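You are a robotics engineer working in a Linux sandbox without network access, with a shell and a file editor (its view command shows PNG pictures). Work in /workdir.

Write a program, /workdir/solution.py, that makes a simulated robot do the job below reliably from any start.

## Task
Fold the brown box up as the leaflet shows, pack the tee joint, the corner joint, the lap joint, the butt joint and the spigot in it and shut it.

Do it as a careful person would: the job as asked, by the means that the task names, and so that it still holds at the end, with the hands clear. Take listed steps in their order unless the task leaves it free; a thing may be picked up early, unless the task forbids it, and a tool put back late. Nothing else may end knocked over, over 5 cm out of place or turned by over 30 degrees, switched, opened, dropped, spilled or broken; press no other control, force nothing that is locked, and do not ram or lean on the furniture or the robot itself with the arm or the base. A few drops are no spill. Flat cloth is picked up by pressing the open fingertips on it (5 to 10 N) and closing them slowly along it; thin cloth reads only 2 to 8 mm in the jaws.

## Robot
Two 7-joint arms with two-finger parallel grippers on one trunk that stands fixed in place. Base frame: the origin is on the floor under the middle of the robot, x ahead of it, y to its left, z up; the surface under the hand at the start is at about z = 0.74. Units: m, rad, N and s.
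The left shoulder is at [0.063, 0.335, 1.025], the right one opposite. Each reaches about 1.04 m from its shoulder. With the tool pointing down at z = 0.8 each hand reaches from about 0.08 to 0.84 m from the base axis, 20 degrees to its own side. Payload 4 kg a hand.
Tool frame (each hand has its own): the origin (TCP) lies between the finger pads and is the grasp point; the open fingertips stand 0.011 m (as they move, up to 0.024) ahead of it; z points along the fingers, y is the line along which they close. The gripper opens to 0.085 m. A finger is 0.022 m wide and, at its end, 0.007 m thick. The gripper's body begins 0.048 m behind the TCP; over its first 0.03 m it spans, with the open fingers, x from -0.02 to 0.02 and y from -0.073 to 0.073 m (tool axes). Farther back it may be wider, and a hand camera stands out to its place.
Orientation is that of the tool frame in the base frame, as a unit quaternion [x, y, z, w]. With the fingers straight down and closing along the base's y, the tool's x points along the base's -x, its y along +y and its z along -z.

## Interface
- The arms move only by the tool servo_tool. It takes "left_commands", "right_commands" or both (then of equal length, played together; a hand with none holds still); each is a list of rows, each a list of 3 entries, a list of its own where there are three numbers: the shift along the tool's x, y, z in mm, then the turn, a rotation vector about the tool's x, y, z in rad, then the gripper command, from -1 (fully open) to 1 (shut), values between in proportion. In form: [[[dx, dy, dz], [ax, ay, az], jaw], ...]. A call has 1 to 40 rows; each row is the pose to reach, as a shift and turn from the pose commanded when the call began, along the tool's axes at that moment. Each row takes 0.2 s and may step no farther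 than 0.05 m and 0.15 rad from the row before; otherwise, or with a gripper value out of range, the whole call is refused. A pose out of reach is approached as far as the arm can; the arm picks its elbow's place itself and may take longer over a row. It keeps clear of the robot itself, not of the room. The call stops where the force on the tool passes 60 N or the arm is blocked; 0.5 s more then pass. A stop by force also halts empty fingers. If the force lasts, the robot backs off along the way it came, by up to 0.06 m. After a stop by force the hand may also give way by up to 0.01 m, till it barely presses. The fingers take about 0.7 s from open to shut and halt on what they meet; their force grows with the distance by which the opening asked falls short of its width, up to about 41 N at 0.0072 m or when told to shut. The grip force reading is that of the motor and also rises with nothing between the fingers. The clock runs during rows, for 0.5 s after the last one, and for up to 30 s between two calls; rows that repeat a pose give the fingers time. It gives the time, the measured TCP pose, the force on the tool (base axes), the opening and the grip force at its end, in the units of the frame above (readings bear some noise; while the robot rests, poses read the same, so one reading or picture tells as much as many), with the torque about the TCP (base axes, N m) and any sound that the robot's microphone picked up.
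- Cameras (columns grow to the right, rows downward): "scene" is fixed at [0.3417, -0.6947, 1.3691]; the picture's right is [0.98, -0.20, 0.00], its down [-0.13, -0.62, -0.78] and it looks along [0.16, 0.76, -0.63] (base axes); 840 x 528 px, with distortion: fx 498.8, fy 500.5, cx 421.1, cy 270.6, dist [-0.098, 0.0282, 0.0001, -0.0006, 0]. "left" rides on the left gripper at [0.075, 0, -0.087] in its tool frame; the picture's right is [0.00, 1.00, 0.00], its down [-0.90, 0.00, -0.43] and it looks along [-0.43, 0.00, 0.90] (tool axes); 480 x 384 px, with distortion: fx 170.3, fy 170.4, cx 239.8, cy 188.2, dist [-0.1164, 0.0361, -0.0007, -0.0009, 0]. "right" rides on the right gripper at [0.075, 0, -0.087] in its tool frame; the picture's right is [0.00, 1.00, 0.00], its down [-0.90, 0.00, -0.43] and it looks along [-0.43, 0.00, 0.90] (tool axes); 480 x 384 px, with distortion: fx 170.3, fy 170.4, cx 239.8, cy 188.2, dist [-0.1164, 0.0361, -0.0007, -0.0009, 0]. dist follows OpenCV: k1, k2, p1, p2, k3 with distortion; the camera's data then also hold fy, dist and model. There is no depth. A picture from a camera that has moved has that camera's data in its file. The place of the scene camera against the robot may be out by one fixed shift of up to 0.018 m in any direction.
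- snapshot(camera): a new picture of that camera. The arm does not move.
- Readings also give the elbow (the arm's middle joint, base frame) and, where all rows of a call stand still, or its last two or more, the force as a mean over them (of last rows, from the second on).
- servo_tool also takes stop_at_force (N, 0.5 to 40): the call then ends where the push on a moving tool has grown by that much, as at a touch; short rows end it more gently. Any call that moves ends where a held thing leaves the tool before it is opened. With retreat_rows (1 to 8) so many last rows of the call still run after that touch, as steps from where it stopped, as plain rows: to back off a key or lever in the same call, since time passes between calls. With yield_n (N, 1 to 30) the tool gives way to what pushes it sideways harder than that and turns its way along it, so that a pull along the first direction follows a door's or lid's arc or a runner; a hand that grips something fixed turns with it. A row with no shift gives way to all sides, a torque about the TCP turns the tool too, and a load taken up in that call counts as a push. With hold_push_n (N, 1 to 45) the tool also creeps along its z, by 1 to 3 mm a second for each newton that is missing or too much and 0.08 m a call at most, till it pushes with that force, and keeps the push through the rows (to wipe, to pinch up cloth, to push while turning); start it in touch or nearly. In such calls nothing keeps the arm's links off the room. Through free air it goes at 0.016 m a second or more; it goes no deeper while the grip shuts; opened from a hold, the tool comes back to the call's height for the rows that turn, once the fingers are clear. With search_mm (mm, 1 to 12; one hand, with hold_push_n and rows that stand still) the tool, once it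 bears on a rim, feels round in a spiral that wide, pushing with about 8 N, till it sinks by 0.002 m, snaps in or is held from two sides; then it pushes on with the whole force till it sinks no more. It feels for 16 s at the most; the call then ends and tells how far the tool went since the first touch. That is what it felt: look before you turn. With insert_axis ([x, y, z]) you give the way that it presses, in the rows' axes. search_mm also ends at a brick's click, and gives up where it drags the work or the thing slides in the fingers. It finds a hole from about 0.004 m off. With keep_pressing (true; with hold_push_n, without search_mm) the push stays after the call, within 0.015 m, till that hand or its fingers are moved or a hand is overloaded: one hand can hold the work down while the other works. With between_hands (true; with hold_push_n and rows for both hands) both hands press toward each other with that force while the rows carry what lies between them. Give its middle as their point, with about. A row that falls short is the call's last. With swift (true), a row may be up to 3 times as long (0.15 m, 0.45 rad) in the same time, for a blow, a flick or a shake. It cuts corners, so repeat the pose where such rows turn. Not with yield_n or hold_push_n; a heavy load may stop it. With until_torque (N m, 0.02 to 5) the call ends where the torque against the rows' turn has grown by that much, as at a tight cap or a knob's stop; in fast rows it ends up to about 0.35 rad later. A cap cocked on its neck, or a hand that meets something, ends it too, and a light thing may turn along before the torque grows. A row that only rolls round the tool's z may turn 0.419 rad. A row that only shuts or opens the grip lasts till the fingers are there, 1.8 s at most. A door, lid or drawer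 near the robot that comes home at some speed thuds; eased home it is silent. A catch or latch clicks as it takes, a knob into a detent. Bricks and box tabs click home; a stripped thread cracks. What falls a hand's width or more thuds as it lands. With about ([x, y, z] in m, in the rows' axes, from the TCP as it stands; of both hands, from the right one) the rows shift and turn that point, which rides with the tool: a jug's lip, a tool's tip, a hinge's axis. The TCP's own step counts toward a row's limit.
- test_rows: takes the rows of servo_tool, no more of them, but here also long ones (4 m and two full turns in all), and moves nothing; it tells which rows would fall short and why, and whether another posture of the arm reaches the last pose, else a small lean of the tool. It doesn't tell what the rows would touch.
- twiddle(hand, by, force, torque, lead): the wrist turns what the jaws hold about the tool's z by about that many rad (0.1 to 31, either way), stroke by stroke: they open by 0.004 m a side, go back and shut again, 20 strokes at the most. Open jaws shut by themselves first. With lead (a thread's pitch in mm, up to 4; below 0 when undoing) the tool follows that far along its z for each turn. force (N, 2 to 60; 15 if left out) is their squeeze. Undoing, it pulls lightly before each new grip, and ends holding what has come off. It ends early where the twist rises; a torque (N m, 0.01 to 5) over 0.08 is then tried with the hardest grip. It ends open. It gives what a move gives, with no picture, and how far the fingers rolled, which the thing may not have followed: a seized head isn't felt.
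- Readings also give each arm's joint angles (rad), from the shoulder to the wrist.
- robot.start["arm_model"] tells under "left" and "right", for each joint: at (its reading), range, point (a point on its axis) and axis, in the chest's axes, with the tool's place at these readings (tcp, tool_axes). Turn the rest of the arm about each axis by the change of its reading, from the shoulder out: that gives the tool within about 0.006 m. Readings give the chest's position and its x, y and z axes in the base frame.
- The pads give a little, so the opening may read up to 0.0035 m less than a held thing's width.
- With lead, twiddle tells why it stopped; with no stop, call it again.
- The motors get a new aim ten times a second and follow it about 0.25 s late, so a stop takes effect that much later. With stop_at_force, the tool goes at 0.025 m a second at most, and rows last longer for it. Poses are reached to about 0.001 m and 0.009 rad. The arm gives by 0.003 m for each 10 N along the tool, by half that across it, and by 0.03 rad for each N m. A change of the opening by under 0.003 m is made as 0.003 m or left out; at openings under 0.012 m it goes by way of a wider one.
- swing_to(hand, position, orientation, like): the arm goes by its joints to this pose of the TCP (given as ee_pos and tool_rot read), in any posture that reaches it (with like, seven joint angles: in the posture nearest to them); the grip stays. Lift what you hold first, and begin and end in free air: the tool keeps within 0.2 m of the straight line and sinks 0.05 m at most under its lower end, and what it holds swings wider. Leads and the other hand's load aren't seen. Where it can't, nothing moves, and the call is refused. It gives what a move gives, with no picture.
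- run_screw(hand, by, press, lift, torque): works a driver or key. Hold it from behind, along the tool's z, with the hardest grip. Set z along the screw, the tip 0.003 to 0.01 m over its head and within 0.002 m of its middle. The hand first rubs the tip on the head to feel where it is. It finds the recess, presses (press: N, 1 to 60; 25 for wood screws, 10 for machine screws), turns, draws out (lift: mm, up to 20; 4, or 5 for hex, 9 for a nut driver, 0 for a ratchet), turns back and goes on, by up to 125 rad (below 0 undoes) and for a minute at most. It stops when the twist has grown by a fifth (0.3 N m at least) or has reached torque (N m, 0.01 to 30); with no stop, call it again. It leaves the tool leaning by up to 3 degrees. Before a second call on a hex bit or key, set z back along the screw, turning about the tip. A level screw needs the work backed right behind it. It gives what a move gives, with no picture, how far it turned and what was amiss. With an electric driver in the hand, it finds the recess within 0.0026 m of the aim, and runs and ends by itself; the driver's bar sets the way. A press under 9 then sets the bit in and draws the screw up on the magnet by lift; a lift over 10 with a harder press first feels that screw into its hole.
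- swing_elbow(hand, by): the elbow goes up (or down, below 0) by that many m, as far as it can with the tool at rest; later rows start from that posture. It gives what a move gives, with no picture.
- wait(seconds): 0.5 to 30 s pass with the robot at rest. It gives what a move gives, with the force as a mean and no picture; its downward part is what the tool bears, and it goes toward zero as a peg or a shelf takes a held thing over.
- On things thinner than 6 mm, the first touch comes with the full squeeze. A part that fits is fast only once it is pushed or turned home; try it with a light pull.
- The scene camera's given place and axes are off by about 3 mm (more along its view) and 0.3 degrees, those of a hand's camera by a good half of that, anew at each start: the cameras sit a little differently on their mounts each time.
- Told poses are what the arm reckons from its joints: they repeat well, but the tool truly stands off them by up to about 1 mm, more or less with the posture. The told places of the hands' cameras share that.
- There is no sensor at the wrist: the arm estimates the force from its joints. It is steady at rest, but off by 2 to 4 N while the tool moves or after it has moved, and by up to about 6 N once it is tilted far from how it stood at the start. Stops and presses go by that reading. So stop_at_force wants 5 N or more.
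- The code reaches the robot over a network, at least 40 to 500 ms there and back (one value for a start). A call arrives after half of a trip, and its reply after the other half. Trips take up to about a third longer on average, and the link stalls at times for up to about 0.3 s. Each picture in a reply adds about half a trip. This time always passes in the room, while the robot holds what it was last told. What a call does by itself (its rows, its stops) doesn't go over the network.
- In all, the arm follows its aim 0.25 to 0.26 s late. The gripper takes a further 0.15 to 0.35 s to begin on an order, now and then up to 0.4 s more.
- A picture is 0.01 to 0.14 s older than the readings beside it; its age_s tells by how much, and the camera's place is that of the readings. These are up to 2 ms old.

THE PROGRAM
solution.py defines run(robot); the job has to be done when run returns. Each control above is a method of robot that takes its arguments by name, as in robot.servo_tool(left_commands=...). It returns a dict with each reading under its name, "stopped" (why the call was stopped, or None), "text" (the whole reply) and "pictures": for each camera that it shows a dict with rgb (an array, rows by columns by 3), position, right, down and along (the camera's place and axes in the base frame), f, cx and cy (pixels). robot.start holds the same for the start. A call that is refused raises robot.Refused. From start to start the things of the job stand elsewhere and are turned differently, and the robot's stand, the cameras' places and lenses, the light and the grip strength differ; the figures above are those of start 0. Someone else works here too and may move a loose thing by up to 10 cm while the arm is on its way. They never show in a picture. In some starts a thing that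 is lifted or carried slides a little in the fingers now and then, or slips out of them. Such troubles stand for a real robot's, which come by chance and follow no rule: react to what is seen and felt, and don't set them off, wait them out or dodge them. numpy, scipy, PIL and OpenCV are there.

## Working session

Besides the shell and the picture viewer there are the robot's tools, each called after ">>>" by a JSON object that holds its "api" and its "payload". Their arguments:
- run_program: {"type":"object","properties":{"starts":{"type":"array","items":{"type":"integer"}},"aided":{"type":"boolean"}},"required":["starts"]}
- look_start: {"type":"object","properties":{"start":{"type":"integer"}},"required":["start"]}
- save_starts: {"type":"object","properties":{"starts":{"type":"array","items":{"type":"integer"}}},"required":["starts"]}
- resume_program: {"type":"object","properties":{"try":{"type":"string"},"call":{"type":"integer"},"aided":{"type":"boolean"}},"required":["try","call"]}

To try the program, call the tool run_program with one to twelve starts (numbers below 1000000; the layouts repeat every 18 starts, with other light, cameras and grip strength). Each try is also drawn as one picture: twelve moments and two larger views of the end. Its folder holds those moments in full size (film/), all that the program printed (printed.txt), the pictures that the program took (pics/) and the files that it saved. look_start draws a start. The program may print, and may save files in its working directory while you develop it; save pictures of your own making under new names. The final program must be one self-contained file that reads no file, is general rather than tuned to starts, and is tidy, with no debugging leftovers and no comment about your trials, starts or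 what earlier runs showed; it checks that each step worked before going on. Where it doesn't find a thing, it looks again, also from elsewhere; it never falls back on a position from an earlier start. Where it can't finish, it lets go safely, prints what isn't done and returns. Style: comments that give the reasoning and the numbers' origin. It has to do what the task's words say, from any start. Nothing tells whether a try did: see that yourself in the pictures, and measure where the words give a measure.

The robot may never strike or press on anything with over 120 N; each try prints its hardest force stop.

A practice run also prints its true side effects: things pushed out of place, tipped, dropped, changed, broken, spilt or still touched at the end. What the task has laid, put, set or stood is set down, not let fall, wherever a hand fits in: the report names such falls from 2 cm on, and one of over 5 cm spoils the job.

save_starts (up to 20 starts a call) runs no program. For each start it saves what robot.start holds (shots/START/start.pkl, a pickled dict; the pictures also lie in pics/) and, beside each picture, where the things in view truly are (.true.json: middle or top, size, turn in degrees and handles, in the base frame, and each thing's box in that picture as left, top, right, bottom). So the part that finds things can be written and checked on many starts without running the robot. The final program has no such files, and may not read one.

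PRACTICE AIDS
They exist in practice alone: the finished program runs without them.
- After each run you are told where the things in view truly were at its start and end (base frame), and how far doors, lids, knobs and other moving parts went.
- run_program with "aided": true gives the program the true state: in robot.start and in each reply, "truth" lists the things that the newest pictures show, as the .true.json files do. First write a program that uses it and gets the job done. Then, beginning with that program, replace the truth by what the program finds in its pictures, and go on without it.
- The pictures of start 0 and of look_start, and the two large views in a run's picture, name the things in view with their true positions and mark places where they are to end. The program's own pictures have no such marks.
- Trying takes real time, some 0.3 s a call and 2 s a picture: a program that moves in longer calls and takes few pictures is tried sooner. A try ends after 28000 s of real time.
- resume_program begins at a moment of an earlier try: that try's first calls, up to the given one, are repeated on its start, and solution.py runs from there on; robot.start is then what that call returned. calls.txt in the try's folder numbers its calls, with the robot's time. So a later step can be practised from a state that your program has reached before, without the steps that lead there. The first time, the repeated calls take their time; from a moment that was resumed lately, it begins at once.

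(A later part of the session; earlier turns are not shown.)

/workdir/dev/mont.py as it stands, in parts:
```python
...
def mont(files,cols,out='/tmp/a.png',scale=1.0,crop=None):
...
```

View /workdir/runs/055_start18/film.png

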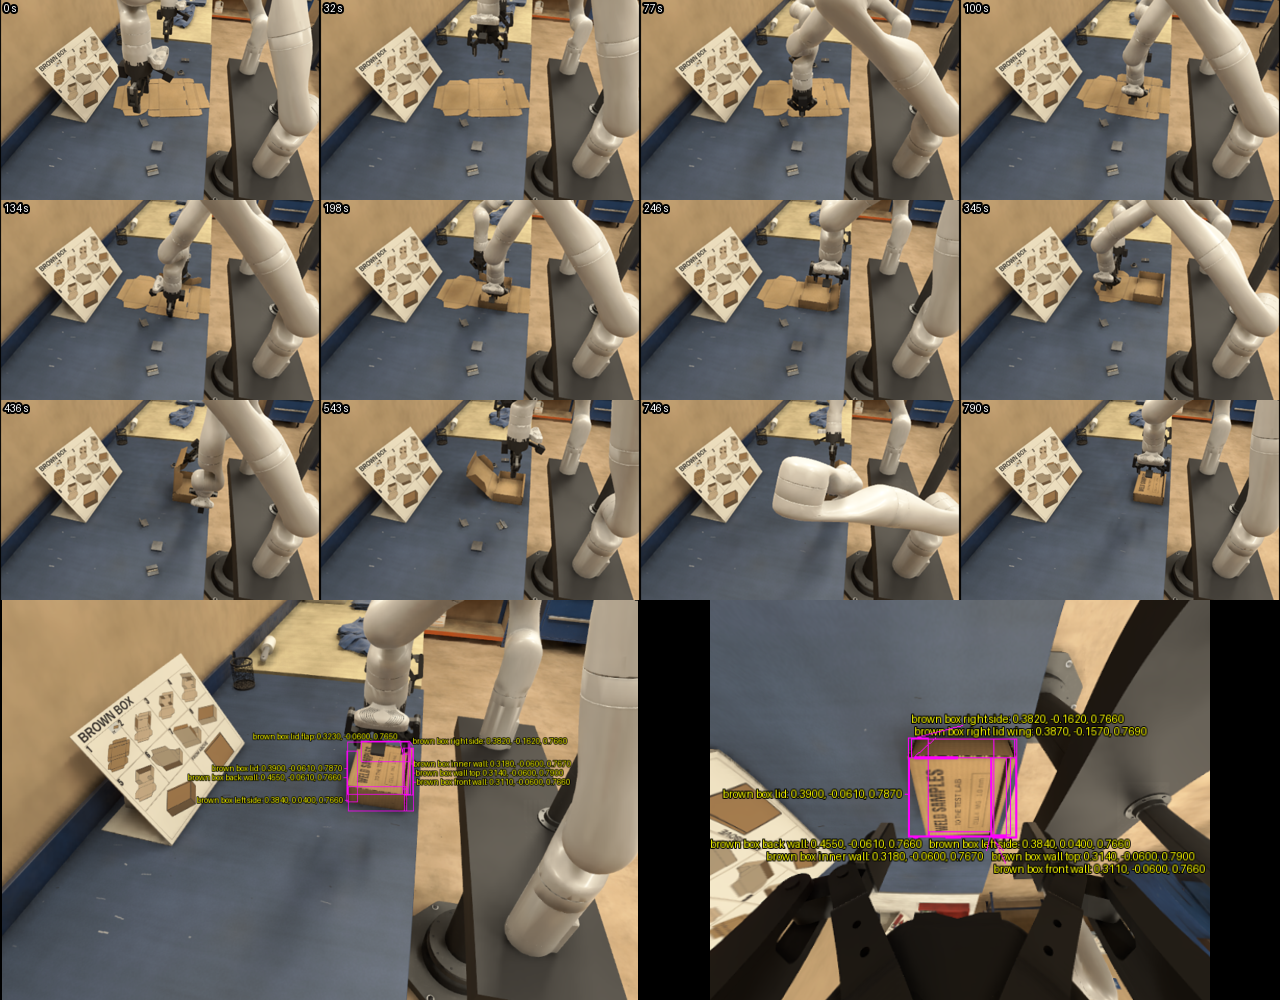

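```bash
cd /workdir; ls runs/055_start18/pics | head -100 | tr '\n' ' '; ls pics | head; ls /tmp/*.png | head -40; cat dev/mont.py dev/util.py dev/tv.py; sed -n 200,360p runs/055_start18/calls.txt | cut -c1-100 | awk 'NR%4==0'
```

```text
119_left.json 119_left.png 135_right.json 135_right.png 137_left.json 137_left.png 142_right.json 142_right.png 145_right.json 145_right.png 147_right.json 147_right.png 149_right.json 149_right.png 151_right.json 151_right.png 153_right.json 153_right.png 155_right.json 155_right.png 158_right.json 158_right.png 160_right.json 160_right.png 162_right.json 162_right.png 164_right.json 164_right.png 166_right.json 166_right.png 168_right.json 168_right.png 171_right.json 171_right.png 173_right.json 173_right.png 175_right.json 175_right.png 178_right.json 178_right.png 179_left.json 179_left.png 188_right.json 188_right.png 189_left.json 189_left.png 199_right.json 199_right.png 200_left.json 200_left.png 213_right.json 213_right.png 214_left.json 214_left.png 226_right.json 226_right.png 227_left.json 227_left.png 234_right.json 234_right.png 236_right.json 236_right.png 240_right.json 240_right.png 242_right.json 242_right.png 245_right.json 245_right.png 246_left.json 246_left.png 249_right.json 249_right.png 250_left.json 250_left.png 252_right.json 252_right.png 253_left.json 253_left.png 255_right.json 255_right.png 256_left.json 256_left.png 258_right.json 258_right.png 259_left.json 259_left.png 262_right.json 262_right.png 266_right.json 266_right.png 269_right.json 269_right.png 272_left.json 272_left.png 275_left.json 275_left.png 279_right.json 279_right.png 282_left.json 282_left.png m.png
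/tmp/a.png
/tmp/all.png
/tmp/b.png
/tmp/leaf.png
/tmp/m0.png
/tmp/m1.png
/tmp/m2.png
import sys,glob,numpy as np
from PIL import Image, ImageDraw
def mont(files,cols,out='/tmp/a.png',scale=1.0,crop=None):
    ims=[]
    for f in files:
        im=Image.open(f).convert('RGB') if isinstance(f,str) else Image.fromarray(f)
        if crop: im=im.crop(crop)
        im=im.resize((int(im.width*scale),int(im.height*scale)),Image.LANCZOS)
        if isinstance(f,str): ImageDraw.Draw(im).text((3,3),f.split('/')[-1][:-4],fill=(255,255,0))
        ims.append(im)
    w=max(i.width for i in ims); h=max(i.height for i in ims)
    M=Image.new('RGB',(w*cols,h*((len(ims)+cols-1)//cols)))
    for k,i in enumerate(ims): M.paste(i,(k%cols*w,k//cols*h))
    M.save(out)
import numpy as np, cv2, json, pickle
from PIL import Image
def load(s): return pickle.load(open(f'/workdir/shots/{s}/start.pkl','rb'))
def truth(s,c='scene'): return json.load(open(f'/workdir/shots/{s}/pics/000_{c}.true.json'))['things']
def loadpic(path):
    p=json.load(open(path.replace('.png','.json'))); p['rgb']=np.array(Image.open(path).convert('RGB')); return p
def project(p,X):
    X=np.asarray(X,float); d=X-np.array(p['position'])
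    z=d@np.array(p['along']); x=d@np.array(p['right'])/z; y=d@np.array(p['down'])/z
    k1,k2,p1,p2,k3=p.get('dist',[0]*5); r2=x*x+y*y
    k=1+k1*r2+k2*r2*r2+k3*r2**3
    xd=x*k+2*p1*x*y+p2*(r2+2*x*x); yd=y*k+p1*(r2+2*y*y)+2*p2*x*y
    return np.stack([p['f']*xd+p['cx'],p.get('fy',p['f'])*yd+p['cy']],-1),z
def ortho(p,o,ex,ey,xr,yr,res):
    xs=np.arange(xr[0],xr[1],res); ys=np.arange(yr[1],yr[0],-res)
    X=np.array(o)+xs[None,:,None]*np.array(ex)+ys[:,None,None]*np.array(ey)
    uv,z=project(p,X); uv[z<0.01]=-10
    return cv2.remap(p['rgb'],uv[...,0].astype('f4'),uv[...,1].astype('f4'),cv2.INTER_CUBIC)
import sys,glob,json,time
sys.path.insert(0,'/workdir/dev')
from util import loadpic
from mont import mont
exec(open('/workdir/src/a_geometry.py').read()+open('/workdir/src/b_vision.py').read())
np.set_printoptions(suppress=True,precision=2,linewidth=200)
POSES=json.load(open('/workdir/dev/poses.json'))
def survey(run,n=8):
    F=sorted(glob.glob(run+'/pics/*.png'))[3:]
    cams={h:Camera() for h in SIDE}
    return F,cams,[Picture(loadpic(f),cams['left' if 'left' in f else 'right']) for f in F]
def overlay(p,box,folds,reach=3,scale=2):
    im=np.dstack([p.red-8,(p.red+p.blue)/2-8,p.blue-8]).clip(0,255).astype('u1'); im=cv2.resize(im,None,fx=scale,fy=scale,interpolation=cv2.INTER_CUBIC)
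    S=list(corners(box,folds).values())
    for pts in S:
        cv2.polylines(im,[cv2.convexHull(np.round(((p.project(pts)+0.5)*scale-0.5)*8).astype(np.int32))],True,(0,255,0),1,cv2.LINE_AA,3)
    for q in find_edges(p,S,reach)[3]: cv2.circle(im,tuple(np.round((q+0.5)*scale-0.5).astype(int)),1,(255,0,0),-1)
    return im
203 443.5 s snapshot
207 453.5 s snapshot
211 465.7 s servo_tool
215 470.0 s snapshot
219 474.4 s snapshot
223 487.8 s servo_tool
227 494.4 s wait
231 502.4 s snapshot
235 514.2 s servo_tool
239 523.6 s wait
243 529.0 s servo_tool
247 538.8 s servo_tool
251 551.0 s snapshot
255 558.7 s servo_tool
259 563.0 s snapshot
263 573.4 s snapshot
267 585.3 s servo_tool
271 594.9 s wait
275 602.9 s snapshot
279 617.7 s servo_tool
283 623.5 s snapshot
287 631.7 s servo_tool
291 640.6 s servo_tool
295 646.0 s servo_tool
299 654.6 s servo_tool
303 663.1 s servo_tool
307 672.2 s servo_tool
311 685.4 s servo_tool
315 696.4 s servo_tool
319 707.4 s snapshot
323 716.8 s servo_tool
327 729.1 s servo_tool
331 733.4 s servo_tool
335 746.4 s servo_tool
339 753.8 s servo_tool
343 760.0 s servo_tool
347 766.0 s servo_tool
351 781.5 s snapshot
355 789.5 s wait
```

View /tmp/leaf.png

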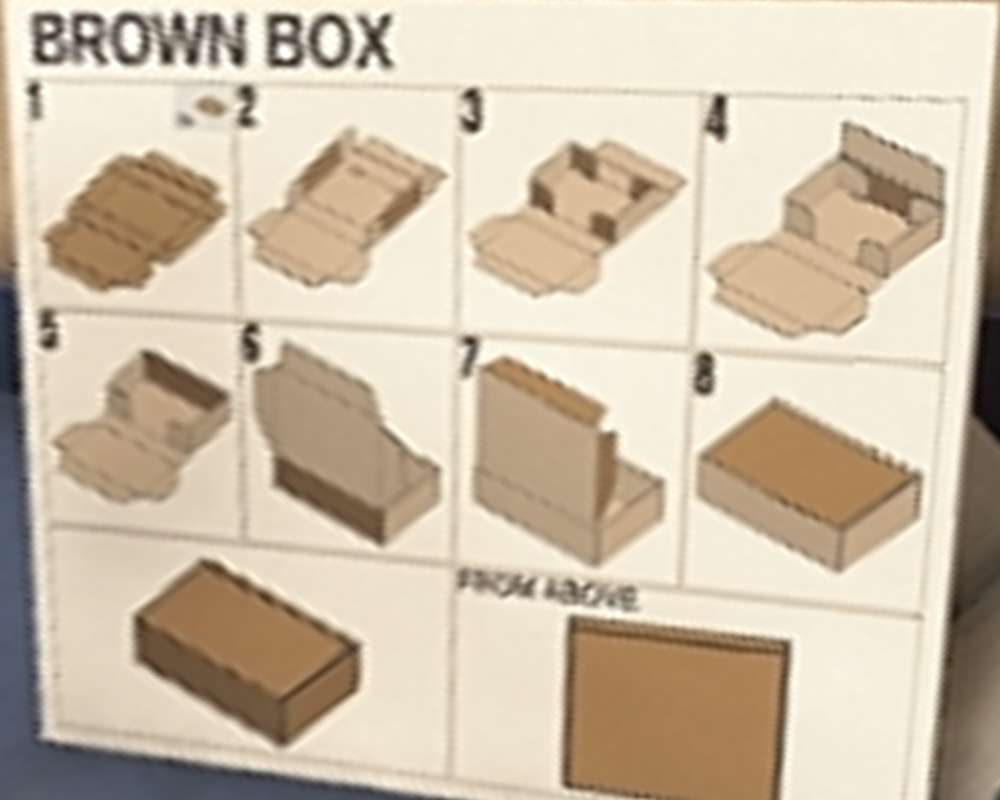

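```bash
cd /workdir; ls runs/055_start18/pics | grep png | tr '\n' ' '; python3 -c "
import sys; sys.path.insert(0,'dev')
from mont import mont
import glob
F=sorted(glob.glob('runs/055_start18/pics/*.png'))
F=[f for f in F if int(f.split('/')[-1][:3]) in (329,330,356,357)]
print(F); mont(F,2,scale=1.5)"
```

```text
119_left.png 135_right.png 137_left.png 142_right.png 145_right.png 147_right.png 149_right.png 151_right.png 153_right.png 155_right.png 158_right.png 160_right.png 162_right.png 164_right.png 166_right.png 168_right.png 171_right.png 173_right.png 175_right.png 178_right.png 179_left.png 188_right.png 189_left.png 199_right.png 200_left.png 213_right.png 214_left.png 226_right.png 227_left.png 234_right.png 236_right.png 240_right.png 242_right.png 245_right.png 246_left.png 249_right.png 250_left.png 252_right.png 253_left.png 255_right.png 256_left.png 258_right.png 259_left.png 262_right.png 266_right.png 269_right.png 272_left.png 275_left.png 279_right.png 282_left.png 284_left.png 293_right.png 294_left.png 296_right.png 297_left.png 299_right.png 300_left.png 302_right.png 303_left.png 307_right.png 310_right.png 313_left.png 316_right.png 320_left.png 323_right.png 326_left.png 328_left.png 338_left.png 347_left.png 357_right.png 367_right.png 377_right.png 378_left.png 385_right.png 387_right.png 389_right.png 391_right.png 393_right.png 395_right.png 397_right.png 400_right.png 402_right.png 406_right.png 407_left.png ['runs/055_start18/pics/357_right.png']
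```

```bash
cd /workdir; python3 -c "
import sys; sys.path.insert(0,'dev')
from mont import mont
F=['runs/055_start18/pics/'+n+'.png' for n in ('377_right','378_left','406_right','407_left')]
mont(F,2,scale=2,crop=(90,0,390,240))"; grep -v '^ ' runs/053_start19/printed.txt | cut -c1-220 | head -20;  grep -v '^ ' runs/052_start19/printed.txt | cut -c1-220 | head -12
```

```text
== place_blank 0 real 0
survey 17 [611.1  29.4 739.7] 145.5 edge 335.0 leaflet 835.0 [ 417. -203.] [ 485. -173.] [496. 320.] [509. 435.] [699. 217.]
look 69 t=130 [612.   29.6] 145.7  n 354 0 | err [1.  0.6] 0.7  
look 77 t=153 [545.5 -51.6] 120.0  n 365 0 | err [0.5 0.4] -0.0  
look 85 t=178 [478.7 -47.3] 51.9  n 353 0 | err [ 0.7 -0.3] -0.1  
look 93 t=202 [450.7  -0.9] 0.3  n 173 0 | err [0.7 0.1] 0.3  
== fold_sides 93 real 353
look 104 t=237 [450.6  -1.5] 0.5 right side=95 n 256 2 | err [ 0.6 -0.5] 0.5  rs=92 rbe=-32 rfe=-32
look 115 t=272 [450.8  -1.2] 0.4 left side=96 n 267 5 | err [ 0.8 -0.2] 0.4  rs=92 rbe=-32 rfe=-32 ls=94 lbe=-38 lfe=-38
== fold_all_ears 115 real 465
look 127 t=296 [450.8  -1.2] 0.4 left front ear=86 left back ear=85 n 260 2 | err [ 0.8 -0.2] 0.4  rs=92 rbe=-32 rfe=-32 ls=85 lbe=89 lfe=89
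look 139 t=319 [451.1  -0.6] 0.3 right front ear=87 right back ear=89 n 259 0 | err [ 1.1 -0.6] 0.3  rs=79 rbe=90 rfe=90 ls=85 lbe=89 lfe=89
look 145 t=328 [451.7  -1.7] 0.3  n 316 0 | err [ 1.7 -0.7] 0.3  rs=92 rbe=90 rfe=90 ls=92 lbe=89 lfe=89
== fold_front 145 real 540
While raising the front wall: the finger has slipped off the inner
look 155 t=350 [454.7   0.5] 1.2 front=1 inner=12 n 301 0 | err [0.7 0.5] 0.2  rs=92 rbe=90 rfe=90 ls=92 lbe=89 lfe=89
While raising the front wall: the finger has slipped off the inner
look 165 t=372 [457.6   1.8] 1.8 front=1 inner=12 n 318 0 | err [ 0.6 -0.2] -0.2  rs=92 rbe=90 rfe=90 ls=92 lbe=89 lfe=89
While raising the front wall: the right hand reads 0 mm, not 1.5 to 8
look 181 t=405 [467.3   5.1] 3.5 front=1 inner=5 n 301 0 | err [0.3 0.1] 0.5  rs=92 rbe=90 rfe=90 ls=92 lbe=89 lfe=89
== place_blank 0 real 0
survey 17 [611.1  29.5 739.8] 145.5 edge 335.0 leaflet 832.5 [ 417. -203.] [ 485. -173.] [496. 320.] [508. 435.] [699. 217.] [827. 591.]
While making room: the right hand cannot reach its aim
The right hand is not clear: the right hand cannot reach its aim
The left hand is not clear: the left hand cannot reach its aim
Not done: the right hand cannot reach its aim 
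The right hand is not clear: the right hand cannot reach its aim
The left hand is not clear: the left hand cannot reach its aim
real 200
```

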